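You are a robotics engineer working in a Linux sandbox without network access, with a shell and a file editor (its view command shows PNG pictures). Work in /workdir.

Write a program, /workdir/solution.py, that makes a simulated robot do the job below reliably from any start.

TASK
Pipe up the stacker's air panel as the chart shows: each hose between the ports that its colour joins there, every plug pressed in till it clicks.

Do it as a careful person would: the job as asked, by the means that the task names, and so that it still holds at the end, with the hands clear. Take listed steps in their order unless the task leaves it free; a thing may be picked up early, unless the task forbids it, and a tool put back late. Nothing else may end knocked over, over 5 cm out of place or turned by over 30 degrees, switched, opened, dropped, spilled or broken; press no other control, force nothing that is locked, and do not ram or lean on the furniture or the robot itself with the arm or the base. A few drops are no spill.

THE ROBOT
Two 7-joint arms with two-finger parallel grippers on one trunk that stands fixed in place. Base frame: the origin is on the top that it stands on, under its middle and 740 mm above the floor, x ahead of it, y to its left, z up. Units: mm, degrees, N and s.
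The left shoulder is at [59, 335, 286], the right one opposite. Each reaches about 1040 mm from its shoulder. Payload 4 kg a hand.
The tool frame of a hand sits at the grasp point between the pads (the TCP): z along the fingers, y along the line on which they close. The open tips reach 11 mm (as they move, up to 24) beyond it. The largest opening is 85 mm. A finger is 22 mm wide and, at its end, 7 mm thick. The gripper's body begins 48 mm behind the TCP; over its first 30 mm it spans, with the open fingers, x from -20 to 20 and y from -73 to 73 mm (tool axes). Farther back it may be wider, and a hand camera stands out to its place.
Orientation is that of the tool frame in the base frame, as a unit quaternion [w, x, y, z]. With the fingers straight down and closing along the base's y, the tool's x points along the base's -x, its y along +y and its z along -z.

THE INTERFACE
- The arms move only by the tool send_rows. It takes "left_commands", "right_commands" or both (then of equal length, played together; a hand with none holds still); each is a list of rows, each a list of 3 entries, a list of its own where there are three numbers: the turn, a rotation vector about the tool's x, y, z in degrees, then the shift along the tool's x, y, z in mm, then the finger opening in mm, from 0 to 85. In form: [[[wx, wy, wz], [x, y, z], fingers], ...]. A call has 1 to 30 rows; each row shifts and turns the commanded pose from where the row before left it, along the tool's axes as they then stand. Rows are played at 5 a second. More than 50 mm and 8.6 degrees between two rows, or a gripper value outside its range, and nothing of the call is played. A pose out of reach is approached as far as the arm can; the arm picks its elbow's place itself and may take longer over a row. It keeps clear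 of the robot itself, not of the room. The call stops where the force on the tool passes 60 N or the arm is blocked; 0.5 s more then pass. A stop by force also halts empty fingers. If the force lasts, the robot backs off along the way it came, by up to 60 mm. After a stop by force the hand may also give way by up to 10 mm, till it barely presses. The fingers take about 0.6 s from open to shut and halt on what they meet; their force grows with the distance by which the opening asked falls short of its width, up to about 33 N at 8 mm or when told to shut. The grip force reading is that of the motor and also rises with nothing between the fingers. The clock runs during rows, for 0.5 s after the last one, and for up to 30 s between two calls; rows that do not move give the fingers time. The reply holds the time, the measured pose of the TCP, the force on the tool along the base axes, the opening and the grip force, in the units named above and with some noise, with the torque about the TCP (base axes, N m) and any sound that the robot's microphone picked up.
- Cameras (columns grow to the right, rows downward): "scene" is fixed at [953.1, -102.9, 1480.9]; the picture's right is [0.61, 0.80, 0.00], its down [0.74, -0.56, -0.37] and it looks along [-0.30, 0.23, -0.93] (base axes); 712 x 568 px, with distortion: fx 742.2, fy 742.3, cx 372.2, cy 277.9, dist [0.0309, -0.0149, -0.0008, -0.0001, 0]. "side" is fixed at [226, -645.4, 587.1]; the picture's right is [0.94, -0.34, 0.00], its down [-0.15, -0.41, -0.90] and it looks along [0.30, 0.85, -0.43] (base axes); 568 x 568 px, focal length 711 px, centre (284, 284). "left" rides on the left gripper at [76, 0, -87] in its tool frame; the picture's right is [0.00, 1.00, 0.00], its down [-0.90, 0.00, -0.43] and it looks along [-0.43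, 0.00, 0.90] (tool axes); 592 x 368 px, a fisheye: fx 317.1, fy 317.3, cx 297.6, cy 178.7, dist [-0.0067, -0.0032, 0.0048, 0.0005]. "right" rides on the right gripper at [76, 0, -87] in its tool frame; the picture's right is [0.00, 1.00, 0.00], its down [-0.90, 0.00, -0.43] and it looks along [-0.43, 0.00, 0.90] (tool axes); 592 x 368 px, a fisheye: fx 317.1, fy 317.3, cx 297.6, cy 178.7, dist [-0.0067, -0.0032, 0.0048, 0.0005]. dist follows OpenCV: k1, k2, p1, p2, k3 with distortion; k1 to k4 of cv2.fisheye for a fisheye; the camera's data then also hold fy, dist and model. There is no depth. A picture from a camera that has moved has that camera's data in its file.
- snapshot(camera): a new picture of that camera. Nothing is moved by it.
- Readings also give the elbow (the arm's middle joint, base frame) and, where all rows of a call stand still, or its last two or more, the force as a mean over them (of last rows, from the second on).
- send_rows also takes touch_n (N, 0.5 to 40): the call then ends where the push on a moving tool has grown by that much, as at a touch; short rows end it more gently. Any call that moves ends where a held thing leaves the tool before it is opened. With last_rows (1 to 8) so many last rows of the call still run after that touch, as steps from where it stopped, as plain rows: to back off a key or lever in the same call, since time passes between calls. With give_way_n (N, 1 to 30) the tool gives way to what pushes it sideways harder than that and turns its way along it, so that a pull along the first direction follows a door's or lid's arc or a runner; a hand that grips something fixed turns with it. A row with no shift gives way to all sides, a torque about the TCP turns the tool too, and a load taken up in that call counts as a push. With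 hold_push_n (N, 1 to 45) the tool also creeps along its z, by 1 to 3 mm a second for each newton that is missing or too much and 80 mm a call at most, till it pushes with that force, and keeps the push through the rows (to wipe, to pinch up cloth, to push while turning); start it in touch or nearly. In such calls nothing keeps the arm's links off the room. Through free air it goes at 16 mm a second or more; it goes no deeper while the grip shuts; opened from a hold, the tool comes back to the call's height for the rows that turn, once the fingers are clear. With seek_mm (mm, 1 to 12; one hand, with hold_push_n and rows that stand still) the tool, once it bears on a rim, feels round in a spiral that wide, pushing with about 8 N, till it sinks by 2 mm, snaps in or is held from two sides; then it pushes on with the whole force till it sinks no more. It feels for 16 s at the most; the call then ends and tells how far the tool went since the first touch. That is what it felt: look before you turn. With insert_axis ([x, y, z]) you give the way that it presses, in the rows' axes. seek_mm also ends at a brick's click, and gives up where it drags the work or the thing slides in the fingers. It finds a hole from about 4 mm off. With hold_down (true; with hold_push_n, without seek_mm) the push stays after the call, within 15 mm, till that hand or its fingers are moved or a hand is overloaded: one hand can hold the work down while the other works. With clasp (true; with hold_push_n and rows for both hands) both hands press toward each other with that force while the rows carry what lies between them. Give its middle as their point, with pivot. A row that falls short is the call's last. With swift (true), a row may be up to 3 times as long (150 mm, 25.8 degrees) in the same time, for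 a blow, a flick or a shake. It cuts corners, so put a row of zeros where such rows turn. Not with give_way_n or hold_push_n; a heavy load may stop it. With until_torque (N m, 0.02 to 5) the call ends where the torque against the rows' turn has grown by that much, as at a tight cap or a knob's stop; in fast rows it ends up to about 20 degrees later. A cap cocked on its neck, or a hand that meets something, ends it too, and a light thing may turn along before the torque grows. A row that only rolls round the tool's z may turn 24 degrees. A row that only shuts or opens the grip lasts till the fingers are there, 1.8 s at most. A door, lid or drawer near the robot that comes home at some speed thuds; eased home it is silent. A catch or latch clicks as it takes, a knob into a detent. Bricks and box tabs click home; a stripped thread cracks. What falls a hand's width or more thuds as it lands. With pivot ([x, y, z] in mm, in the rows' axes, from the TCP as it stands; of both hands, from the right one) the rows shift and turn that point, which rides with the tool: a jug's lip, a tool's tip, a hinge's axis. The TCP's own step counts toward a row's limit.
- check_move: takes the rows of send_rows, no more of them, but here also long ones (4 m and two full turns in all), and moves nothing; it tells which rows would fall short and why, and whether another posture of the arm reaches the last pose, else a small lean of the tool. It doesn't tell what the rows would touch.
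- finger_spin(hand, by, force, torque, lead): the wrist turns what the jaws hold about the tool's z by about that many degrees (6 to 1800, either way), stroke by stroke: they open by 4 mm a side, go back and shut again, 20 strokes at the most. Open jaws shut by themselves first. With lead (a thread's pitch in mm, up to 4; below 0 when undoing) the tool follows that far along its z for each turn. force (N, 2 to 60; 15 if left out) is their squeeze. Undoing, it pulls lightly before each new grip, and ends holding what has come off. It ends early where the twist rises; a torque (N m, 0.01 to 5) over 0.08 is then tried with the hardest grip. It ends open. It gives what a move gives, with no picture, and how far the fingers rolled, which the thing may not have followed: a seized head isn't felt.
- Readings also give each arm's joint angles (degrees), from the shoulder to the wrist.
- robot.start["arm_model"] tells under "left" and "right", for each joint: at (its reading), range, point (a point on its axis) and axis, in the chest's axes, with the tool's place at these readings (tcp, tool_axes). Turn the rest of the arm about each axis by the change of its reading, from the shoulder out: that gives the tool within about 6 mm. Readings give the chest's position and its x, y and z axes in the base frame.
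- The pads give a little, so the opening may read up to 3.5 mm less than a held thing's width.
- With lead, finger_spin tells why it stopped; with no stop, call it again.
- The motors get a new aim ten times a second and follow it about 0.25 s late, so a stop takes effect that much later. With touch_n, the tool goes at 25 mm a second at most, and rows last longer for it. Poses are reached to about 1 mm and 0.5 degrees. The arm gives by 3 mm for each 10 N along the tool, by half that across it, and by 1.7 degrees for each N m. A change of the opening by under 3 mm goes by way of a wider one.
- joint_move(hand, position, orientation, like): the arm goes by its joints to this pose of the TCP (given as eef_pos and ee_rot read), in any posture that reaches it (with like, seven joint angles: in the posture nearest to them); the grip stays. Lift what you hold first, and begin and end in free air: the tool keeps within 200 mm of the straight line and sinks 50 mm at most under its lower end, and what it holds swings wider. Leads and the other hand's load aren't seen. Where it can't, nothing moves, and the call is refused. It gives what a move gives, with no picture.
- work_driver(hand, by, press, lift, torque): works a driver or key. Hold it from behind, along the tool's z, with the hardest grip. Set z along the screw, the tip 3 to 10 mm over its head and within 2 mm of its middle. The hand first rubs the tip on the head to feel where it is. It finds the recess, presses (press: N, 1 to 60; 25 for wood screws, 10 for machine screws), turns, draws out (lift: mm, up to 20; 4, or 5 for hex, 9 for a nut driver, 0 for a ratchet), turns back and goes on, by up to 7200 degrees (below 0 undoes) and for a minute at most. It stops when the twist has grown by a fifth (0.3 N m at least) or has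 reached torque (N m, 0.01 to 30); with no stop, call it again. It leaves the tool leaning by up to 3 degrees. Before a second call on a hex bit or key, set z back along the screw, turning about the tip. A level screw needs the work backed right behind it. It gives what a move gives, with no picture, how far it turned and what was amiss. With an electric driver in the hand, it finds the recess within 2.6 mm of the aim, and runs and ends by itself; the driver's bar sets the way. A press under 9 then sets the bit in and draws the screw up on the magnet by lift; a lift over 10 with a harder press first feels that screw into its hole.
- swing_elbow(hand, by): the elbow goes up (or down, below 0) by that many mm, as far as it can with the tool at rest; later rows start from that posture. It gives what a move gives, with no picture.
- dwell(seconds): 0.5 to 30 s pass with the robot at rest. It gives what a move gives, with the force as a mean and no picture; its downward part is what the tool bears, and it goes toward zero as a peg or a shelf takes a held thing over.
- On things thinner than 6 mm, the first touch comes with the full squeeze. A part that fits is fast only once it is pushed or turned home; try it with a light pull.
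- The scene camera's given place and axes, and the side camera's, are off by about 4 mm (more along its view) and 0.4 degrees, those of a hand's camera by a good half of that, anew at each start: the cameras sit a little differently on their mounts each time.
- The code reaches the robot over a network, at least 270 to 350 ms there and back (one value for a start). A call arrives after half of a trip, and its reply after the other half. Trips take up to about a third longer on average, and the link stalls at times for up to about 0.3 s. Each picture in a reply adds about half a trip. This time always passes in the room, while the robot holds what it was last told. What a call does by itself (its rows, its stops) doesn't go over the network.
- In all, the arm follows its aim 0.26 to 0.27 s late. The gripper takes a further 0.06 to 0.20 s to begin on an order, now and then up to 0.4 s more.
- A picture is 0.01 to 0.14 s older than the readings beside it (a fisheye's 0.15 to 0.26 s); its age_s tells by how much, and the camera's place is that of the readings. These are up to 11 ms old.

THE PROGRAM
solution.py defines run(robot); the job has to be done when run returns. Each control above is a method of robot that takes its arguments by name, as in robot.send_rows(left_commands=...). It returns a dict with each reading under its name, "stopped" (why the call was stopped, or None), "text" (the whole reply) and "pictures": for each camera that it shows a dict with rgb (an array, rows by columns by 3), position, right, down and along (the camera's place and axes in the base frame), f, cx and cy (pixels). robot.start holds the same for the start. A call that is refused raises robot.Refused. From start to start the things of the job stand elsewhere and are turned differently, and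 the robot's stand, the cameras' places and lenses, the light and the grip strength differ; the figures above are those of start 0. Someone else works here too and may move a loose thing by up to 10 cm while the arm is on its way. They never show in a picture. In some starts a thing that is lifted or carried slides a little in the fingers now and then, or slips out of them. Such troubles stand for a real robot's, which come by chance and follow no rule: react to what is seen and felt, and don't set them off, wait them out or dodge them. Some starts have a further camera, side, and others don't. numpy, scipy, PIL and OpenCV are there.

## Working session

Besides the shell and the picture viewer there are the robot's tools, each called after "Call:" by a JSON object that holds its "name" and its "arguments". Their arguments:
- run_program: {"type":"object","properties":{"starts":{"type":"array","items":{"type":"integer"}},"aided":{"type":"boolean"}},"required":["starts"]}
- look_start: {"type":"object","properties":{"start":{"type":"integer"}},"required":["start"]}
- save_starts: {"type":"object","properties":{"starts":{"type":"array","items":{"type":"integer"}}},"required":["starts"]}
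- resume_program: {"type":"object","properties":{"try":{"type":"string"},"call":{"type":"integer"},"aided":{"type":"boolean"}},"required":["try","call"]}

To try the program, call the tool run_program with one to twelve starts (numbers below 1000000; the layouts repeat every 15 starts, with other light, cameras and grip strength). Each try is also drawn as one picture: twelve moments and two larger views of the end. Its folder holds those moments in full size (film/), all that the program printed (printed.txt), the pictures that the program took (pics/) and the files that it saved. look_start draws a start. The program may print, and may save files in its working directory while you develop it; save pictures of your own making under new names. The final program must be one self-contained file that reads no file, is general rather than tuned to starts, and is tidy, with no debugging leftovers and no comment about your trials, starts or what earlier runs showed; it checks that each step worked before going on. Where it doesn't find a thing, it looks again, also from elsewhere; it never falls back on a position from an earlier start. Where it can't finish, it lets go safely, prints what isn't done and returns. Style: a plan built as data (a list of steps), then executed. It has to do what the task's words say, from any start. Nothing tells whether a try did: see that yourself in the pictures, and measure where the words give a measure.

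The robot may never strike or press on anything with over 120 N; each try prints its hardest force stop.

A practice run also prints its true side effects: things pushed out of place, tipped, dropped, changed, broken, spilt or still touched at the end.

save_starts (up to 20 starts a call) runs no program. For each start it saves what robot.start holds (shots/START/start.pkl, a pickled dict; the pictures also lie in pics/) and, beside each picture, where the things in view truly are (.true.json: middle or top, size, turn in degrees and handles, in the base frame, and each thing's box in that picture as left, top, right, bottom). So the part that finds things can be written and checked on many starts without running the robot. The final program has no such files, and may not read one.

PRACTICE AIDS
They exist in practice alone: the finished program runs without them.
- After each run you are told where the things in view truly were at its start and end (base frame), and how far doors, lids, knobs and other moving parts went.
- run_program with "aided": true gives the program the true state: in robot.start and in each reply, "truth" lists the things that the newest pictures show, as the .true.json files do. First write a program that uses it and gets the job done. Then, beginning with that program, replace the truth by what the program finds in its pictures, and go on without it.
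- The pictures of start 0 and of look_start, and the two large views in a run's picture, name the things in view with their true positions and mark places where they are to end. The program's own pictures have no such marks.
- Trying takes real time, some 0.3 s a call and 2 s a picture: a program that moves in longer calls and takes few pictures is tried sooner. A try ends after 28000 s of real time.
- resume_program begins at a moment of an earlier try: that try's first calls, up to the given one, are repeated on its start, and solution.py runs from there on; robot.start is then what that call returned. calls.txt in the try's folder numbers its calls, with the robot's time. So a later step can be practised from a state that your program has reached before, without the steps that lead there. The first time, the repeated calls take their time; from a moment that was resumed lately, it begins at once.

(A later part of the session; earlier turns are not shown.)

```bash
cd /workdir/dev; wc -l src/*.py log.py; cat build.sh; cat ed1.py; cat src/00_head.py src/05_things.py src/10_geom.py src/20_arm.py
```

```text
    44 src/00_head.py
    31 src/05_things.py
   145 src/10_geom.py
   133 src/20_arm.py
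   224 src/30_room.py
   152 src/40_view.py
   123 src/45_panel.py
    86 src/48_outline.py
   159 src/50_plugs.py
    80 src/60_rig.py
   215 src/65_route.py
   472 src/70_plan.py
   204 src/75_watch.py
   273 src/80_job.py
    92 log.py
  2433 total
#!/bin/bash
cd /workdir/dev
if [ "$1" = final ]; then cat src/*.py > ../solution.py; else cat src/*.py log.py $1 > ../solution.py; fi
python3 -m py_compile ../solution.py && wc -l ../solution.py; date
import re
def sub(f,a,b,n=1):
    p='/workdir/dev/src/'+f+'.py'; s=open(p).read(); assert s.count(a)>=1,(f,a[:60]); assert n==0 or s.count(a)==n,(f,a[:60],s.count(a)); open(p,'w').write(s.replace(a,b))
def between(f,a,b,new):
    p='/workdir/dev/src/'+f+'.py'; s=open(p).read(); i=s.index(a); j=s.index(b,i) if b else len(s); open(p,'w').write(s[:i]+new+s[j:])
"""Pipes up the stacker's air panel as its chart shows.

The panel, the chart and the hoses are found in the pictures.  Each hose is then
fitted in two steps: one plug is picked off the bench, turned nipple down and
pressed into its port, which leaves the springy hose standing as an arch; the
plug that hangs from the arch is then taken and pressed into the other port.

Units are mm, degrees, N and s; places are in the base frame unless named otherwise.
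"""
import contextlib
import itertools
from dataclasses import dataclass, field, replace

import cv2
import numpy as np
from scipy.optimize import least_squares
from scipy.spatial import ConvexHull, cKDTree
from scipy.spatial.transform import Rotation

UP = np.array([0.0, 0.0, 1.0])
HANDS = ("left", "right")
RNG = np.random.default_rng(1)


def other_hand(hand):
    return HANDS[hand == "left"]


class Setback(Exception):
    """A step did not work; it may be tried again from what is seen now."""


class Unreachable(Setback):
    """An arm has no way to where it should go."""


class Stuck(Setback):
    """Trying again at once would not help."""


class Refusal(Setback):
    """The robot refused a call, and nothing moved."""


# ---------------------------------------------------------------- the things of the job

# The panel's frame lies on the bench under port B: x runs along the valve row from
# P to D and y from that row toward the cylinders.  A port is given by its mouth.
PORTS = {
    "AIR": (-170.0, 0.0, 62.5), "P": (-90.0, 0.0, 48.5), "A": (-45.0, 0.0, 48.5), "B": (0.0, 0.0, 48.5),
    "C": (45.0, 0.0, 48.5), "D": (90.0, 0.0, 48.5), "IN": (-155.0, 150.0, 58.5), "OUT": (-65.0, 150.0, 58.5),
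    "UP": (5.0, 150.0, 58.5), "DOWN": (95.0, 150.0, 58.5)}
BENCH_EDGE, WALL_DISTANCE = -165.0, 490.0  # the edge in front of the valve row; the walls behind and right of B
PANEL_MIDDLE = np.array([-35.0, 75.0, 45.0])
PANEL_BLOCKS = np.array([  # x from, x to, y from, y to, top
    (-212, 142, -58, 208, 6), (-111, 111, -21, 21, 35), (-62, 92, 21, 75, 38), (-193, -151, -21, 73, 49),
    (-173, -55, 132, 168, 45), (-11, 107, 132, 168, 45), (-200, 134, 143, 157, 33)], float)

# The chart's frame lies on the bench under the middle of its lower edge, x to the right.
# Its dots are given to the right and up its leaning face.
CHART_DOTS = {
    "AIR": (-159, 70), "P": (-68, 70), "A": (-17, 70), "B": (34, 70), "C": (85, 70), "D": (136, 70),
    "IN": (-140, 216), "OUT": (-39, 216), "UP": (40, 216), "DOWN": (141, 216)}
CHART_HALF_WIDTH, CHART_DEPTH, CHART_HEIGHT, CHART_SLOPE = 210.0, 195.0, 266.0, np.radians(61)
CHART_FACE = np.array([[1, 0, 0], [0, np.cos(CHART_SLOPE), np.sin(CHART_SLOPE)]])

COLOURS = ("blue", "green", "yellow", "red", "black")

# A plug is given by the middle of its coloured sleeve and its axis toward the nipple.
SLEEVE_RADIUS, SLEEVE_HALF = 8.0, 13.0
NIPPLE_LENGTH, FERRULE_LENGTH = 12.0, 9.0
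HOSE_RADIUS, HOSE_LENGTH = 3.0, 380.0
ARCH_SPAN = 73.0  # how far beside a seated plug the hose sets its other plug down


# ---------------------------------------------------------------- geometry

def norm(v):
    return np.linalg.norm(v, axis=-1)


def unit(v):
    v = np.asarray(v, float)
    return v / (norm(v)[..., None] + 1e-12)


def dot(a, b):
    return (a * b).sum(-1)


def heading(degrees):
    """Level unit vectors at these compass angles."""
    a = np.radians(degrees)
    return np.stack([np.cos(a), np.sin(a), np.zeros_like(a)], -1)


def bearing(v):
    return np.degrees(np.arctan2(v[..., 1], v[..., 0]))


def wrap(degrees):
    return (degrees + 180.0) % 360.0 - 180.0


def angle_between(a, b):
    return np.degrees(np.arccos(np.clip(dot(unit(a), unit(b)), -1, 1)))


def frame(z, x):
    """Rotation matrices with this z axis and their x axis as near to x as can be."""
    z, x = np.broadcast_arrays(unit(z), np.asarray(x, float))
    x = unit(x - dot(x, z)[..., None] * z)
    return np.stack([x, np.cross(z, x), z], -1)


def turn(rotvec):
    """Rotation matrices for rotation vectors in degrees."""
    v = np.asarray(rotvec, float)
    return Rotation.from_rotvec(v.reshape(-1, 3), degrees=True).as_matrix().reshape(v.shape + (3,))


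def turn_of(R):
    """Rotation vectors in degrees for rotation matrices."""
    return Rotation.from_matrix(R.reshape(-1, 3, 3)).as_rotvec(degrees=True).reshape(R.shape[:-1])


def apply(R, v):
    return (R @ np.asarray(v, float)[..., None])[..., 0]


def transposed(R):
    return np.swapaxes(R, -1, -2)


def ramp(x, low, high):
    return np.clip((x - low) / (high - low), 0, 1)


def grid(*axes):
    """Every combination of the axes' values, as one flat array for each axis."""
    return [g.ravel() for g in np.meshgrid(*axes, indexing="ij")]


def line(a, b, n):
    return np.linspace(np.asarray(a, float), np.asarray(b, float), n)


@dataclass
class Pose:
    """A place and its axes; both may carry leading dimensions for many poses at once."""
    p: np.ndarray
    R: np.ndarray

    def __getitem__(self, i):
        return Pose(self.p[i], self.R[i])

    def __mul__(self, other):
        return Pose(self.p + apply(self.R, other.p), self.R @ other.R)

    @staticmethod
    def joined(poses):
        return Pose(np.concatenate([np.reshape(pose.p, (-1, 3)) for pose in poses]),
                    np.concatenate([np.reshape(pose.R, (-1, 3, 3)) for pose in poses]))

    def inverse(self):
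        return Pose(-apply(transposed(self.R), self.p), transposed(self.R))

    def points(self, local):
        return np.asarray(local, float) @ transposed(self.R) + (self.p[..., None, :] if self.p.ndim > 1 else self.p)

    def local(self, points):
        return (np.asarray(points, float) - self.p) @ self.R

    def shifted(self, by):
        p = self.p + by
        return Pose(p, np.broadcast_to(self.R, p.shape + (3,)))

    def backed(self, by):
        return self.shifted(-by * self.R[..., 2])

    def toward(self, other, share):
        """The poses at these shares of the straight way to the other."""
        share = np.asarray(share, float)[..., None]
        return Pose(self.p + share * (other.p - self.p), self.R @ turn(share * turn_of(self.R.T @ other.R)))


def steps_through(poses, mm, degrees):
    """The straight way from pose to pose in steps no longer than this, beginning with the first pose."""
    ways = [poses[0]]
    for a, b in itertools.pairwise(poses):
        count = int(max(1, np.ceil(norm(b.p - a.p) / mm), np.ceil(norm(turn_of(a.R.T @ b.R)) / degrees)))
        ways.append(a.toward(b, np.arange(1, count + 1) / count))
    return Pose.joined(ways)


def level_pose(x, y, yaw):
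    return Pose(np.array([x, y, 0.0]), turn([0, 0, yaw]))


def small_pose(six):
    """The pose for a shift followed by a rotation vector."""
    return Pose(six[:3], turn(six[3:]))


def anneal(score, start, spread, rounds=12, size=120):
    """The parameters with the highest score, by drawing ever closer round the best so far."""
    mean, root = np.array(start, float), np.diag(np.asarray(spread, float))
    best, best_score = mean, -np.inf
    for _ in range(rounds):
        trial = mean + RNG.standard_normal((size, len(mean))) @ root.T
        trial[0], trial[1] = best, mean
        scores = score(trial)
        order = np.argsort(-scores)[:size // 6]
        best, best_score = trial[order[0]], scores[order[0]]
        away = trial[order] - mean
        root = np.linalg.cholesky(0.75 * away.T @ away / len(order) + 0.25 * root @ root.T)
        mean = trial[order].mean(0)
    return best, best_score


# ---------------------------------------------------------------- the arms

def spin(axis, degrees):
    """Rotation matrices about one fixed axis."""
    k = np.cross(np.eye(3), axis)
    a = np.radians(degrees)[..., None, None]
    return np.eye(3) + np.sin(a) * k + (1 - np.cos(a)) * (k @ k)


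def hand_spheres(opening):
    """Spheres (x, y, z, radius) in the tool frame that cover a hand; the pads come first."""
    h = opening / 2
    tip = finger_reach(opening)
    pads = [(x, s * (h + 3.5), tip - z, 3.7) for s in (-1, 1) for x in (-7.5, 7.5) for z in (3.5, 13, 24)]
    links = [(0, s * y, z, r) for s in (-1, 1) for y, z, r in (
        (h + 9, tip - 44, 12), (h + 20, tip - 52, 14), (h / 2 + 42, -50, 15), (h / 4 + 52, -70, 15),
        (h / 2 + 10, -52, 19), (18, -78, 26))]
    body = [(0, 0, z, 41) for z in (-115, -145, -175, -205, -235)]
    fittings = [(-39, y, z, 14) for y in (-10, 10) for z in (-90, -110)] + [(83, 0, -99, 20), (55, 0, -115, 9)]
    module = [(55, y, -150, 19) for y in (-30, 0, 30)]
    return np.array(pads + links + body + fittings + module)


PADS = 12
HAND_HULL = np.unique(ConvexHull([(x, side * y, z) for side in (1, -1) for xs, y, zs in (
    ((-11, 11), 24, (22,)), ((-15, 15), 73, (-42, -78)), ((102,), 14, (-86, -112)), ((73,), 47, (-135, -167)),
    ((-52,), 22, (-82,)), ((-52, 52), 42, (-350,))) for x in xs for z in zs]).equations.round(6), axis=0)
HAND_EYE = np.array([76.0, 0.0, -87.0])   # a hand camera's place in the tool frame
HAND_GAZE = np.array([-0.30, 0.0, 0.95])  # the middle of what it sees past the fingers


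def finger_reach(opening):
    """How far the finger tips stand out beyond the TCP."""
    return 23.8 - 57.15 * (1 - np.sqrt(1 - ((opening / 2 - 5) / 57.15) ** 2))


class Arm:
    """The kinematics of one arm, for choosing postures and checking what its links pass."""

    LINK_RADII = np.array([60, 60, 75, 56, 54, 54, 64, 48])
    ROOT_RADIUS = 52.0  # of the upper arm next to the shoulder, where it is cranked to one side
    ROOT_PLACES = np.array([(50, 25), (85, 22), (120, 12), (155, 0)], float)
    SWIVELS = np.array([-60, -35, -15, 0, 15, 35, 60])

    def __init__(self, model, chest):
        self.axes = np.array(model["axis"]) @ chest.R.T
        self.joints = chest.points(model["point"])
        self.tool = chest * Pose(np.array(model["tcp"]), np.array(model["tool_axes"]).T)
        self.at = np.array(model["at"])
        self.low, self.high = np.array(model["range"]).T
        _, axes, self.straight = self.chain(np.zeros(7))
        self.signs = np.sign([axes[i, 1 if i % 2 else 2] for i in range(7)])
        self.shoulder = np.append(self.joints[0, :2], self.joints[1, 2])
        self.upper, self.fore = norm(self.joints[3] - self.joints[1]), norm(self.joints[5] - self.joints[3])
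        self.hand = norm(self.tool.p - self.joints[5])

    def chain(self, q):
        """The joints' places and axes and the tool's pose at these joint angles."""
        R = np.broadcast_to(np.eye(3), q.shape[:-1] + (3, 3))
        t = np.zeros(q.shape[:-1] + (3,))
        places, axes = [], []
        for i in range(7):
            places.append(R @ self.joints[i] + t)
            axes.append(R @ self.axes[i])
            R = R @ spin(unit(self.axes[i]), q[..., i] - self.at[i])
            t = places[-1] - R @ self.joints[i]
        return np.stack(places, -2), np.stack(axes, -2), Pose(R @ self.tool.p + t, R @ self.tool.R)

    def links(self, q):
        """The centres of the spheres that cover the links, those for the upper arm's root, and the tool's pose."""
        places, axes, tool = self.chain(q)
        shoulder, elbow, wrist = places[..., 1, :], places[..., 3, :], places[..., 5, :]
        centres = [shoulder + s * (elbow - shoulder) for s in (0.45, 0.72, 1)]
        centres += [elbow + s * (wrist - elbow) for s in (0.28, 0.52, 0.76, 1)]
        root = self.shoulder + self.ROOT_PLACES @ np.stack([unit(elbow - shoulder), axes[..., 1, :]], -2)
        return np.stack(centres + [wrist + 50 * tool.R[..., 2]], -2), root, tool

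    def follow(self, q, goal, steps=3):
        """The joint angles nearest to q that reach the goal, and whether they do."""
        q = np.array(q, float)
        for step in range(steps + 1):
            places, axes, tool = self.chain(q)
            twist = 0.5 * np.cross(tool.R, goal.R, axis=-2).sum(-1)
            miss = np.concatenate([goal.p - tool.p, 300 * twist], -1)
            if step == steps:
                return q, norm(miss) < 3
            J = np.concatenate([np.cross(axes, tool.p[..., None, :] - places), 300 * axes], -1)
            q += np.degrees(apply(J, np.linalg.solve(transposed(J) @ J + 40 * np.eye(6), miss[..., None])[..., 0]))

    def margin(self, q):
        """Degrees left to the nearest joint limit; a nearly straight elbow or wrist counts as one."""
        limits = np.minimum(q - self.low, self.high - q).min(-1)
        return np.min([limits, (q[..., 3] - 12) / 1.5, 3.5 + 1.5 * np.abs(q[..., 5])], 0)

    @staticmethod
    def between(start, end):
        """A posture about halfway between two, at which the wrist isn't straight."""
        postures = start + np.array([[0.5], [0.4], [0.6], [0.3], [0.7]]) * (end - start)
        return postures[np.minimum(np.abs(postures[:, 5]), 12).argmax()]

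    def postures(self, goals, margin=6):
        """The postures that reach the goals, as (index of the goal, joint angles)."""
        index, swivel = grid(np.arange(len(goals.p)), self.SWIVELS)
        reach = (goals.p - self.hand * goals.R[..., 2] - self.shoulder)[index]
        span = norm(reach)
        near = (span < self.upper + self.fore - 3) & (span > 240)
        index, swivel, reach, span = index[near], swivel[near], reach[near], span[near]
        if not len(index):
            return index, np.zeros((0, 7))
        side = frame(reach, UP)
        along = (self.upper ** 2 - self.fore ** 2 + span ** 2) / (2 * span)
        out = np.sqrt(np.maximum(self.upper ** 2 - along ** 2, 1))
        elbow = apply(side, heading(swivel) * out[:, None] + UP * along[:, None])
        y_axis = np.array([0.0, 1.0, 0.0])
        found = []
        for lean in (1, -1):
            q1, q2 = bearing(lean * elbow), lean * angle_between(elbow, UP)
            R = spin(UP, q1) @ spin(y_axis, q2)
            forearm = apply(transposed(R), reach - elbow)
            q3, q4 = bearing(self.signs[3] * forearm), self.signs[3] * angle_between(forearm, UP)
            rest = transposed(R @ spin(UP, q3) @ spin(y_axis, q4)) @ goals.R[index] @ self.straight.R.T
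            for bend in (1, -1):
                q5, q6 = bearing(bend * rest[..., 2]), bend * angle_between(rest[..., 2], UP)
                q7 = bearing((transposed(spin(UP, q5) @ spin(y_axis, q6)) @ rest)[..., 0])
                found.append(wrap(np.stack([q1, q2, q3, q4, q5, q6, q7], -1) * self.signs))
        index, q = np.tile(index, 4), np.concatenate(found)
        keep = self.margin(q) > margin - 4
        index = index[keep]
        q, reached = self.follow(q[keep], goals[index])
        keep = reached & (self.margin(q) > margin)
        return index[keep], q[keep]
```

```bash
cd /workdir/dev; cat src/30_room.py src/60_rig.py
```

```text
# ---------------------------------------------------------------- hoses, and what must not be hit

@dataclass(eq=False)
class Plug:
    """A plug by the middle of its sleeve and its axis toward the nipple."""
    colour: str
    middle: np.ndarray
    axis: np.ndarray
    match: float = 0.0      # how well it explains the pictures, about 1 at best
    port: str = None        # where it is seated
    views: list = ()        # the hand pictures that it was measured in, the newest last
    misfit: float = 0.0     # of its edges in these
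    agreed: bool = False    # whether each of them bears it out
    flat: bool = False      # whether it was measured as lying flat

    def at(self, along):
        return self.middle + np.multiply.outer(along, self.axis)

    @property
    def lying(self):
        return abs(self.axis[2]) < 0.6

    def frames(self, rolls):
        """Poses with z toward the nipple: x is up at roll 0 if it lies, or at that compass angle if it stands."""
        R = frame(self.axis, UP if self.lying else [1, 0, 0]) @ spin(UP, -np.asarray(rolls, float))
        return Pose(np.broadcast_to(self.middle, R.shape[:-1]), R)


GUESSED = 0.5  # the match of a plug that is only expected to be somewhere


def apart(plugs, gap=14.0):
    """These plugs without those that are about where an earlier one is."""
    kept = []
    for plug in plugs:
        if all(norm(plug.middle - other.middle) > gap for other in kept):
            kept.append(plug)
    return kept


def hose_curves(a, b, sways, count=48):
    """Points along a hose from plug a to plug b; each sway shifts the two handles of its curve."""
    t = np.linspace(0, 1, count)[:, None]
    near, far = 3 * t * (1 - t) ** 2, 3 * t * t * (1 - t)
    back = -SLEEVE_HALF - FERRULE_LENGTH
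    chord = ((1 - t) ** 3 + near) * a.at(back) + (far + t ** 3) * b.at(back)
    chord = chord + near * sways[:, None, 0] + far * sways[:, None, 1]
    rise = -near * a.axis - far * b.axis
    handle = np.full((len(sways), 1, 1), 200.0)
    for _ in range(4):
        length = norm(np.diff(chord + handle * rise, axis=1)).sum(1)
        handle = np.clip(handle + (HOSE_LENGTH - length[:, None, None]) / 1.4, 20, 300)
    return np.maximum(chord + handle * rise, [-np.inf, -np.inf, HOSE_RADIUS])


@dataclass
class Hose:
    colour: str
    plugs: list = field(default_factory=list)
    ports: list = ()  # those that it is to join
    sway: np.ndarray = field(default_factory=lambda: np.zeros((2, 3)))

    @property
    def seated(self):
        return [plug for plug in self.plugs if plug.port]

    @property
    def loose(self):
        return [plug for plug in self.plugs if not plug.port]

    def other(self, plug):
        return next((p for p in self.plugs if p is not plug), None)

    def side(self, plug):
        """1 if the hose turns right as it leaves this lying plug, seen from the nipple and from above; else 0."""
        return int(len(self.plugs) == 2 and plug.frames(0).local(self.other(plug).middle)[1] < 0)

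    def curve(self):
        """Points along it; only up from its port if it has one and the other plug is unknown."""
        if len(self.plugs) == 2:
            return hose_curves(*self.plugs, self.sway[None])[0]
        return self.seated[0].at(-np.arange(22, 180, 8)) if self.seated else np.zeros((0, 3))

    def beads(self, but=None):
        """Rows of (x, y, z, stiffness, berth) that outline it, leaving out one plug and the hose next to that.

        The berth is the room to leave round a hose that is plugged in, and below zero for other beads.
        """
        curve = self.curve()
        stiffness, kept, rows = np.ones(len(curve)), np.ones(len(curve), bool), []
        berth = np.full(len(curve), -1.0 if not self.seated else 0.0 if but else 20.0 if len(self.plugs) == 2 else 90.0)
        for plug in self.plugs:
            away = norm(curve - plug.middle)
            if plug is but:
                kept &= away > 60
                continue
            firm = 8.0 if plug.port else 3.0
            along, angle = grid([-19, -10, -3, 4, 11], np.arange(0, 360, 60))
            ring = (heading(angle) * np.where(along < -SLEEVE_HALF, 2, 5)[:, None]) @ plug.frames(0).R.T
            rows.append(np.hstack([plug.at(along) + ring, np.tile([firm, -1.0], (len(ring), 1))]))
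            stiffness = np.maximum(stiffness, firm * ramp(away, 75, 20))
            berth *= 0.3 + 0.7 * ramp(away, 40, 150)
        return np.concatenate(rows + [np.column_stack([curve, stiffness, berth])[kept], np.zeros((0, 5))])


class Cloud:
    """Beads as thick as a hose, and the cost of coming near them."""

    def __init__(self, *beads):
        self.beads = np.concatenate([[[0, 0, -1e3, 0, 0]], *beads])
        self.tree = cKDTree(self.beads[:, :3])
        self.arches = np.float32(self.beads[self.beads[:, 4] >= 0][::2])

    def cost(self, points, radii, wanted):
        """For sets of spheres along the last axis: about 1 for a touch of a soft hose."""
        far = np.max(radii) + wanted + HOSE_RADIUS
        gap, index = np.full(points.shape[:-1], np.inf), np.zeros(points.shape[:-1], int)
        if len(self.beads) > 1:
            near = ((points > self.beads[1:, :3].min(0) - far) & (points < self.beads[1:, :3].max(0) + far)).all(-1)
            gap[near], index[near] = self.tree.query(points[near], distance_upper_bound=far)
        return (self.beads[index % len(self.beads), 3] * shortfall(gap - radii - HOSE_RADIUS, wanted)).max(-1)

    def clearance(self, tools):
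        """How far the hand's hull stays outside the berths of the hoses that are plugged in."""
        normals = np.float32(HAND_HULL[:, :3] @ transposed(tools.R))
        offsets = np.float32(HAND_HULL[:, 3] - apply(normals, tools.p))
        return ((normals @ self.arches[:, :3].T + offsets[..., None]).max(-2) - self.arches[:, 4]).min(-1)


def snag_cost(clearance):
    """A hose that the hand only brushes slides off again; one that gets deep in may catch and pull its plugs out."""
    return np.maximum(0, -clearance / 16) ** 3


def shortfall(gap, wanted):
    """Zero for a gap as wide as wanted, one for a touch, and more beyond."""
    return np.maximum(0, 1 - gap / wanted) ** 2


def capsule_gap(points, a, b, radius):
    share = np.clip((points - a) @ (b - a) / ((b - a) @ (b - a)), 0, 1)
    return norm(points - a - share[..., None] * (b - a)) - radius


class Room:
    """All that is known of the surroundings, with distances to it."""

    def __init__(self):
        self.panel = None
        self.chart = None
        self.hoses = {colour: Hose(colour) for colour in COLOURS}
        self.robot = []  # capsules of the mast, the arms' feet and the resting arm
        self.area = None  # the hull round the panel and the hoses: the bench is free of other things there

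    def claim(self, points):
        """Adds these places to the work area."""
        known = [] if self.area is None else [self.area.points[self.area.vertices]]
        self.area = ConvexHull(np.concatenate(known + [np.reshape(points, (-1, 3))[:, :2]]))

    def outside(self, points):
        """How far these places are outside the work area."""
        if self.area is None:
            return np.full(points.shape[:-1], np.inf)
        return (points[..., :2] @ self.area.equations[:, :2].T + self.area.equations[:, 2]).max(-1)

    def port(self, name):
        return self.panel.points(PORTS[name])

    def seated(self, colour, port):
        """The plug as it sits in this port."""
        return Plug(colour, self.port(port) + SLEEVE_HALF * UP, -UP, 1.0, port)

    def cloud(self, but=None):
        """All hoses but the one of this colour."""
        return Cloud(*(hose.beads() for hose in self.hoses.values() if hose.colour != but))

    def edge_gap(self, points):
        """How far these places are inside the bench's front edge."""
        return self.panel.local(points)[..., 1] - BENCH_EDGE

    def may_hold_plug(self, points):
        """Whether these places are on or over the bench, within reach and not inside anything."""
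        inside = (self.edge_gap(points) > -40) & (self.panel.local(points)[..., :2].max(-1) < WALL_DISTANCE)
        free = (self.bench_gap(points + 8 * UP) > 4) & (self.chart is None or self.chart_gap(points) > 0)
        return inside & free & (norm(points) < 1200)

    def bench_gap(self, points):
        """Distances to the bench top and the panel."""
        gap = points[..., 2].copy()
        if self.panel is not None:
            near = (gap < 130) & (norm(points[..., :2] - self.panel.points(PANEL_MIDDLE)[:2]) < 300)
            x, y, z = self.panel.local(points[near]).astype(np.float32).T[..., None]
            b, ports = np.float32(PANEL_BLOCKS.T), np.float32(list(PORTS.values())).T
            flat = np.hypot(np.maximum(0, np.maximum(b[0] - x, x - b[1])), np.maximum(0, np.maximum(b[2] - y, y - b[3])))
            flat = np.hstack([flat, np.maximum(0, np.hypot(x - ports[0], y - ports[1]) - 9)])
            over = z - np.append(b[4], ports[2])
            gap[near] = np.minimum(gap[near], np.where(flat > 0, np.hypot(flat, np.maximum(over, 0)), over).min(-1))
        return gap

    def ground(self, points):
        """The height of whatever is under a plug that stands at these places."""
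        x, y, _ = np.moveaxis(self.panel.local(points), -1, 0)[..., None]
        b = PANEL_BLOCKS.T
        return (b[4] * ((x > b[0] - 4) & (x < b[1] + 4) & (y > b[2] - 4) & (y < b[3] + 4))).max(-1)

    def chart_gap(self, points):
        """Distances to the chart's easel; until it is found, to all places where it could stand."""
        if self.chart is not None:
            foot, half = self.chart, CHART_HALF_WIDTH
        else:
            foot, half = Pose(self.panel.points([0, 225, 0]), self.panel.R), 340
        x, y, z = np.moveaxis(foot.local(points), -1, 0)
        faces = np.stack([np.maximum(z * np.cos(CHART_SLOPE) - y * np.sin(CHART_SLOPE), z - CHART_HEIGHT),
                          np.abs(x) - half, y - CHART_DEPTH], -1)
        return norm(np.maximum(faces, 0)) + np.minimum(faces.max(-1), 0)

    def far_gap(self, points):
        """Distances to the things that are to be given a wide berth."""
        gaps = [capsule_gap(points, *capsule) for capsule in self.robot]
        if self.panel is not None:
            gaps += [self.chart_gap(points), WALL_DISTANCE - self.panel.local(points)[..., :2].max(-1)]
        return np.min(gaps, 0)


# ---------------------------------------------------------------- driving the robot

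class Rig:
    """The robot's controls and its latest readings."""

    def __init__(self, robot):
        self.robot, self.now = robot, robot.start
        chest = Pose(np.array(self.now["chest position"]), np.array(self.now["chest axes"]).T)
        self.arms = {hand: Arm(self.now["arm_model"][hand], chest) for hand in HANDS}
        self.mounts = {hand: Mount([2.5, 2.5, 4.0, 0.3, 0.3, 0.3]) for hand in HANDS}
        self.mounts["scene"] = Mount([6.0] * 3 + [0.5] * 3)
        self.opening = {hand: 85.0 for hand in HANDS}
        self.home = {hand: self.pose(hand) for hand in HANDS}
        self.snaps = 0

    def call(self, control, **arguments):
        try:
            self.now = getattr(self.robot, control)(**arguments)
        except self.robot.Refused as refusal:
            raise Refusal(f"{control} was refused: {refusal}") from refusal
        heard = str(self.now.get("heard", ""))
        self.snaps += "snap" in heard or "click" in heard
        return self.now["stopped"]

    def pose(self, hand):
        w, x, y, z = self.now[hand + "_ee_rot"]
        return Pose(np.array(self.now[hand + "_eef_pos"]), Rotation.from_quat([x, y, z, w]).as_matrix())

    def joints(self, hand):
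        return np.array(self.now[hand + "_joint angles"])

    def width(self, hand):
        return self.now[hand + "_grip_width"]

    def force(self, hand):
        return np.array(self.now.get(hand + "_mean force", self.now[hand + "_contact_force"]))

    def look(self, camera):
        picture = self.robot.snapshot(camera=camera)["pictures"][camera]
        hand = (self.pose(camera), self.width(camera)) if camera in HANDS else ()
        return View(picture, self.mounts[camera], *hand)

    def move(self, hand, *goals, mm=25.0, degrees=6.0, opening=None, **options):
        """Takes the tool straight from goal to goal; returns why it was stopped, or None."""
        if opening is not None:
            self.opening[hand] = float(opening)
        way = steps_through([self.pose(hand), *goals], mm, degrees)
        steps = way[:-1].inverse() * way[1:]
        rows = [[w.tolist(), s.tolist(), self.opening[hand]] for w, s in zip(turn_of(steps.R), steps.p)]
        for first in range(0, len(rows), 30):
            stopped = self.call("send_rows", **{hand + "_commands": rows[first:first + 30]}, **options)
            if stopped:
                return stopped
        return "it fell short" if norm(self.pose(hand).p - goals[-1].p) > 12 else None

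    def stay(self, hand, rows=1, opening=None, **options):
        """Rows that leave the tool where it is, to work the fingers or to press."""
        if opening is not None:
            self.opening[hand] = float(opening)
        still = [[[0, 0, 0], [0, 0, 0], self.opening[hand]]] * rows
        return self.call("send_rows", **{hand + "_commands": still}, **options)

    def swing(self, hand, q, goal=None, halvings=2):
        """Takes the arm by its joints to this posture, in parts or by rows if need be; tells whether it has it."""
        arm, start = self.arms[hand], self.joints(hand)
        goal = goal or arm.chain(q)[2]
        x, y, z, w = Rotation.from_matrix(goal.R).as_quat()
        try:
            stopped = self.call("joint_move", hand=hand, position=goal.p.tolist(), orientation=[w, x, y, z], like=q.tolist())
        except Refusal:
            span = np.abs(q - start).max()
            if halvings and span > 25:
                return self.swing(hand, arm.between(start, q), None, halvings - 1) and self.swing(hand, q, goal, halvings - 1)
            tools = arm.chain(line(start, q, int(span / 8) + 2))[2]
            stopped = self.move(hand, *(tools[i] for i in range(1, len(tools.p) - 1)), goal)
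        if stopped:
            raise Setback(f"the {hand} arm was stopped on its way: {stopped}")
        return np.abs(self.joints(hand) - q).max() < 20
```

```bash
cd /workdir/dev; cat src/65_route.py
```

```text
# ---------------------------------------------------------------- getting about

BLOCKED = 1000.0  # costs are in seconds' worth; this one means that it can't be done
CLEAR = 15.0  # the clearance from the hoses beyond which the hand may move without feeling its way
CLUTTER_HEIGHT = 80.0  # left free for whatever lies about outside the work area


class Pilot:
    """Moves one arm at a time through the room without hitting anything."""

    def __init__(self, rig, room):
        self.rig, self.room = rig, room

    def take_stock(self, hand=None, carried=None):
        """Makes obstacles of the robot, of the other arm if a hand is named, and of all hoses not carried."""
        capsules = [(0 * UP, 900 * UP, 28), (np.array([-60.0, 0, 60]), 60 * UP, 70)]
        for arm in self.rig.arms.values():
            capsules += [(arm.shoulder * [1, 1, 0], arm.shoulder - 60 * UP, 48),
                         (arm.shoulder - 40 * UP, arm.shoulder, 72)]
        if hand is not None:
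            places, _, tool = self.rig.arms[other_hand(hand)].chain(self.rig.joints(other_hand(hand)))
            capsules += [(places[1], places[3], 100), (places[3], places[5], 100), (places[5], tool.p, 130)]
        self.room.robot, self.cloud = capsules, self.room.cloud(carried)

    def link_gaps(self, hand, q):
        """How near the arm's links come to hard things, the links' centres and the tool's pose."""
        arm = self.rig.arms[hand]
        links, root, tool = arm.links(q)
        hard = (np.minimum(self.room.far_gap(links), links[..., 2] - 70) - arm.LINK_RADII).min(-1)
        own = np.min([norm(tool.backed(back).p[..., None, :] - links[..., :2, :]).min(-1) for back in (0, 100, 200)], 0)
        if self.room.chart is not None:
            hard = np.minimum(hard, 8 + 3 * (self.room.chart_gap(root).min(-1) - arm.ROOT_RADIUS))
        return np.minimum(hard, own - 150), links, tool

    def posture_cost(self, hand, q, hoses=True):
        """The cost of working in these postures."""
        arm = self.rig.arms[hand]
        hard, links, _ = self.link_gaps(hand, q)
        margin = arm.margin(q)
        cost = 5 * shortfall(margin, 28) + 6 * shortfall(hard, 50) + BLOCKED * ((hard < 8) | (margin < 3))
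        return cost + (2 * self.cloud.cost(links, arm.LINK_RADII, 25) if hoses else 0)

    def trace(self, hand, q, poses):
        """Follows the straight way through the poses from each posture: where it ends, and its worst cost."""
        way, cost = steps_through(poses, 35, 12), np.zeros(len(q))
        for goal in (way[i] for i in range(len(way.p))):
            q, reached = self.rig.arms[hand].follow(q, goal)
            cost = np.maximum(cost, self.posture_cost(hand, q) + BLOCKED * ~reached)
        return q, cost

    def _hazard(self, hand, q, load=None):
        """For postures on the way: the gap to hard things and a cost for coming near hoses."""
        hard, links, tool = self.link_gaps(hand, q)
        spheres = hand_spheres(max(self.rig.width(hand), 16))
        points = tool.points(spheres[:, :3])
        clutter = CLUTTER_HEIGHT * ramp(self.room.outside(tool.p), 20, 120)[..., None]
        gaps = np.min([self.room.bench_gap(points), self.room.far_gap(points), points[..., 2] - clutter], 0) - spheres[:, 3]
        soft = np.maximum(self.cloud.cost(points, spheres[:, 3], 35), self.cloud.cost(links, Arm.LINK_RADII, 35))
        soft += snag_cost(self.cloud.clearance(tool) - CLEAR - 6)
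        return np.minimum(hard, gaps.min(-1)), soft + (0 if load is None else load(tool))

    def _rate(self, hand, routes, load):
        """The cost of routes that go by the joints from posture to posture."""
        legs = np.diff(routes, axis=1)
        seconds = np.abs(legs).max(-1) / 19
        share = np.linspace(0, 1, int(np.clip(3 * seconds.max(), 8, 24)))[:, None]
        hard, soft = self._hazard(hand, routes[:, :-1, None] + share * legs[:, :, None], load)
        least = np.minimum(18, np.minimum(hard[:, 0, 0], hard[:, -1, -1]) - 3)
        cost = (1.3 + seconds * (1 + (8 * soft + 6 * shortfall(hard, 50)).mean(-1))).sum(-1) + 10 * soft.max((1, 2))
        return cost + BLOCKED * (hard.min((1, 2)) < least)

    def _detours(self, hand, start, end):
        """Sets of routes that go up and over, and then ever wider at random."""
        arm = self.rig.arms[hand]
        share, lift = grid([0, 0.25, 0.5, 0.75, 1], [50, 110, 180, 260])
        via = start + share[:, None] * (end - start)
        tools = arm.chain(via)[2]
        inward = unit((arm.shoulder - tools.p) * [1, 1, 0]) * ramp(norm(tools.p - arm.shoulder), 600, 900)[:, None]
        for part in (0.35, 0.7, 1.0):
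            via = arm.follow(via, tools.shifted(part * lift[:, None] * (UP + 0.6 * inward)))[0]
        yield via[:, None]
        first, second = grid(np.arange(8), np.arange(12, 20))
        yield np.stack([via[first], via[second]], 1)
        for stops, spread in ((1, 15), (2, 15), (2, 30), (3, 35)):
            shares = np.sort(RNG.beta(*[(2, 0.6, 0.8)[stops - 1]] * 2, (40, stops)), axis=1)[..., None]
            scatter = spread * RNG.standard_normal((40, stops, 7)) * [0.5, 0.3, 0.5, 0.6, 1, 1, 1]
            via = start + shares * (end - start) + scatter
            via[..., 1] -= np.sign(via[..., 1]) * RNG.uniform(5, 35, (40, 1))
            yield via

    def route(self, hand, start, end, load=None):
        """The cheapest way found between two postures: its cost and the postures to pass."""
        arm = self.rig.arms[hand]
        best = np.array([start, end])
        best_cost = self._rate(hand, best[None], load)[0]
        for effort, via in enumerate(self._detours(hand, start, end)):
            if best_cost < np.abs(end - start).max() / 19 + 5 + 3 * effort:
                break
            via = np.clip(via, np.maximum(arm.low + 6, [-999, -999, -999, 22, -999, -999, -999]), arm.high - 6)
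            via[..., 5] = np.copysign(np.maximum(np.abs(via[..., 5]), 12), via[..., 5])
            routes = np.concatenate([np.tile(start, (len(via), 1, 1)), via, np.tile(end, (len(via), 1, 1))], 1)
            costs = self._rate(hand, routes, load)
            if costs.min() < best_cost:
                best, best_cost = routes[costs.argmin()], costs.min()
        return best_cost, best

    def _legs(self, hand, start, end):
        """Splits a move by the joints into parts in which the tool strays little."""
        places = self.rig.arms[hand].chain(line(start, end, 15))[2].p
        strays = capsule_gap(places, places[0], places[-1] + 1e-3, 0).max()
        sinks = min(places[0, 2], places[-1, 2]) - places[:, 2].min()
        if strays < 150 and sinks < 35:
            return [end]
        middle = Arm.between(start, end)
        return self._legs(hand, start, middle) + self._legs(hand, middle, end)

    def travel_time(self, hand, q):
        return np.abs(q - self.rig.joints(hand)).max(-1) / 19

    def _choose(self, hand, postures, costs, load):
        """The index of the posture for which its own cost and that of the way there are least, and that way."""
        start = self.rig.joints(hand)
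        floor = costs + self.travel_time(hand, postures)
        index = np.argsort(floor)[:min(24, np.sum(costs < BLOCKED))]
        if not len(index):
            raise Unreachable(f"the {hand} arm can't get there")
        direct = self._rate(hand, np.stack([np.tile(start, (len(index), 1)), postures[index]], 1), load)
        best = (BLOCKED, None, None)
        for i in index[np.argsort(floor[index] + np.minimum(direct / 4, 12))][:5]:
            if best[0] > floor[i] + 8:
                cost, way = self.route(hand, start, postures[i], load)
                best = min(best, (cost + costs[i], i, way), key=lambda found: found[0])
        if best[0] >= BLOCKED:
            raise Unreachable(f"no free way for the {hand} arm")
        return best[1:]

    def travel(self, hand, postures, costs, goals=None, load=None):
        """Goes to the best of these postures, anew from where the arm is whenever it strays from the way."""
        if load is None and self.cloud.clearance(self.rig.pose(hand)) < 0:
            self.back_off(hand)
        for _ in range(4):
            i, way = self._choose(hand, postures, costs, load)
            *stops, end = (q for a, b in itertools.pairwise(way) for q in self._legs(hand, a, b))
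            if all(self._leg(hand, q) for q in stops) and self._leg(hand, end, goals and goals[i]):
                return
        raise Setback(f"the {hand} arm doesn't keep to its way")

    def _leg(self, hand, q, goal=None):
        """One move by the joints; if something stops it, the arm goes back rather than pull at it."""
        start = self.rig.joints(hand)
        try:
            return self.rig.swing(hand, q, goal)
        except Setback:
            with contextlib.suppress(Setback):
                self.rig.swing(hand, start)
            if self.rig.opening[hand] > 0:
                self.back_off(hand)
            raise

    @staticmethod
    def exits(tool, cloud):
        """Straight ways from between the hoses out into the open: where each ends, and its cost."""
        back, ahead = -tool.R[:, 2], tool.R[:, 0]
        for cost, way in ((0, back), (0.7, back + 0.6 * ahead), (1.5, back + 1.5 * UP), (3, UP), (5, UP - 0.3 * back)):
            poses = tool.shifted(np.arange(10, 251, 20)[:, None] * unit(way))
            clearance = cloud.clearance(poses)
            last = 3 + np.minimum(clearance[3:], CLEAR).argmax()
            cost += snag_cost(clearance[1:last + 1].min()) + 4 * shortfall(clearance[last], CLEAR) + last / 6
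            yield poses[last], cost + BLOCKED * (unit(way)[2] < 0.2)

    def back_off(self, hand):
        """Feels the open hand's way out into the open, trying another way where it meets something."""
        tool, q = self.rig.pose(hand), self.rig.joints(hand)
        self.take_stock(hand)
        rated = []
        for goal, cost in self.exits(tool, self.cloud):
            end, strain = self.trace(hand, q[None], [tool, goal])
            rated.append((cost + strain[0] + 20 * shortfall(self._hazard(hand, end)[0][0], 20), goal))
        for _, goal in sorted(rated, key=lambda found: found[0])[:4]:
            self.rig.move(hand, goal, mm=10, touch_n=7)
            if norm(self.rig.pose(hand).p - goal.p) < 15:
                return
            self.rig.move(hand, tool.toward(self.rig.pose(hand), 0.25), mm=10, touch_n=10)

    def stand_at(self, hand, tools, costs=0.0):
        """Takes the empty hand to the handiest of these poses that is well clear of everything."""
        self.take_stock(hand)
        costs = costs + BLOCKED * (self.cloud.clearance(tools) < CLEAR)
        index, q = self.rig.arms[hand].postures(tools, 10)
        if not len(q):
            raise Unreachable(f"the {hand} arm can't get there")
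        costs = costs[index] + 3 * shortfall(self.rig.arms[hand].margin(q), 30)
        keep = np.argsort(costs + self.travel_time(hand, q))[:400]
        hard, soft = self._hazard(hand, q[keep])
        self.travel(hand, q[keep], costs[keep] + 40 * soft + 6 * shortfall(hard, 60) + BLOCKED * (hard < 22))

    def aim(self, hand, target, distances, elevations, azimuths=range(0, 360, 30), rate=None):
        """Points the hand's camera at the target, from the handiest of these sides."""
        distance, elevation, azimuth, roll = grid(distances, elevations, azimuths, np.arange(0, 360, 45))
        out = heading(azimuth) * np.cos(np.radians(elevation))[:, None] + UP * np.sin(np.radians(elevation))[:, None]
        eyes = Pose(target + distance[:, None] * out, frame(-out, heading(azimuth + 90)) @ spin(UP, roll))
        tools = eyes * Pose(HAND_EYE, frame(HAND_GAZE, [0, 1, 0])).inverse()
        tools = tools[(tools.R[:, 2, 2] < -0.25) & (tools.p[:, 2] > 60)]
        self.stand_at(hand, tools, 0.0 if rate is None else rate(tools))

    def park(self, hand):
        """Takes the hand up and out on its own side, away from the panel and the other arm."""
        shoulder = self.rig.arms[hand].shoulder
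        outward, height, twist = grid(np.arange(10, 71, 15), [400, 480, 560], np.arange(0, 360, 60))
        tools = Pose(shoulder * [1, 1, 0] + 430 * heading(np.sign(shoulder[1]) * outward) + height[:, None] * UP,
                     frame(-UP, heading(twist)))
        beside_panel = shoulder[1] * self.room.panel.p[1] > 0
        self.stand_at(hand, tools, np.abs(outward - (55 if beside_panel else 25)) / 6 + np.abs(height - 480) / 100)
```

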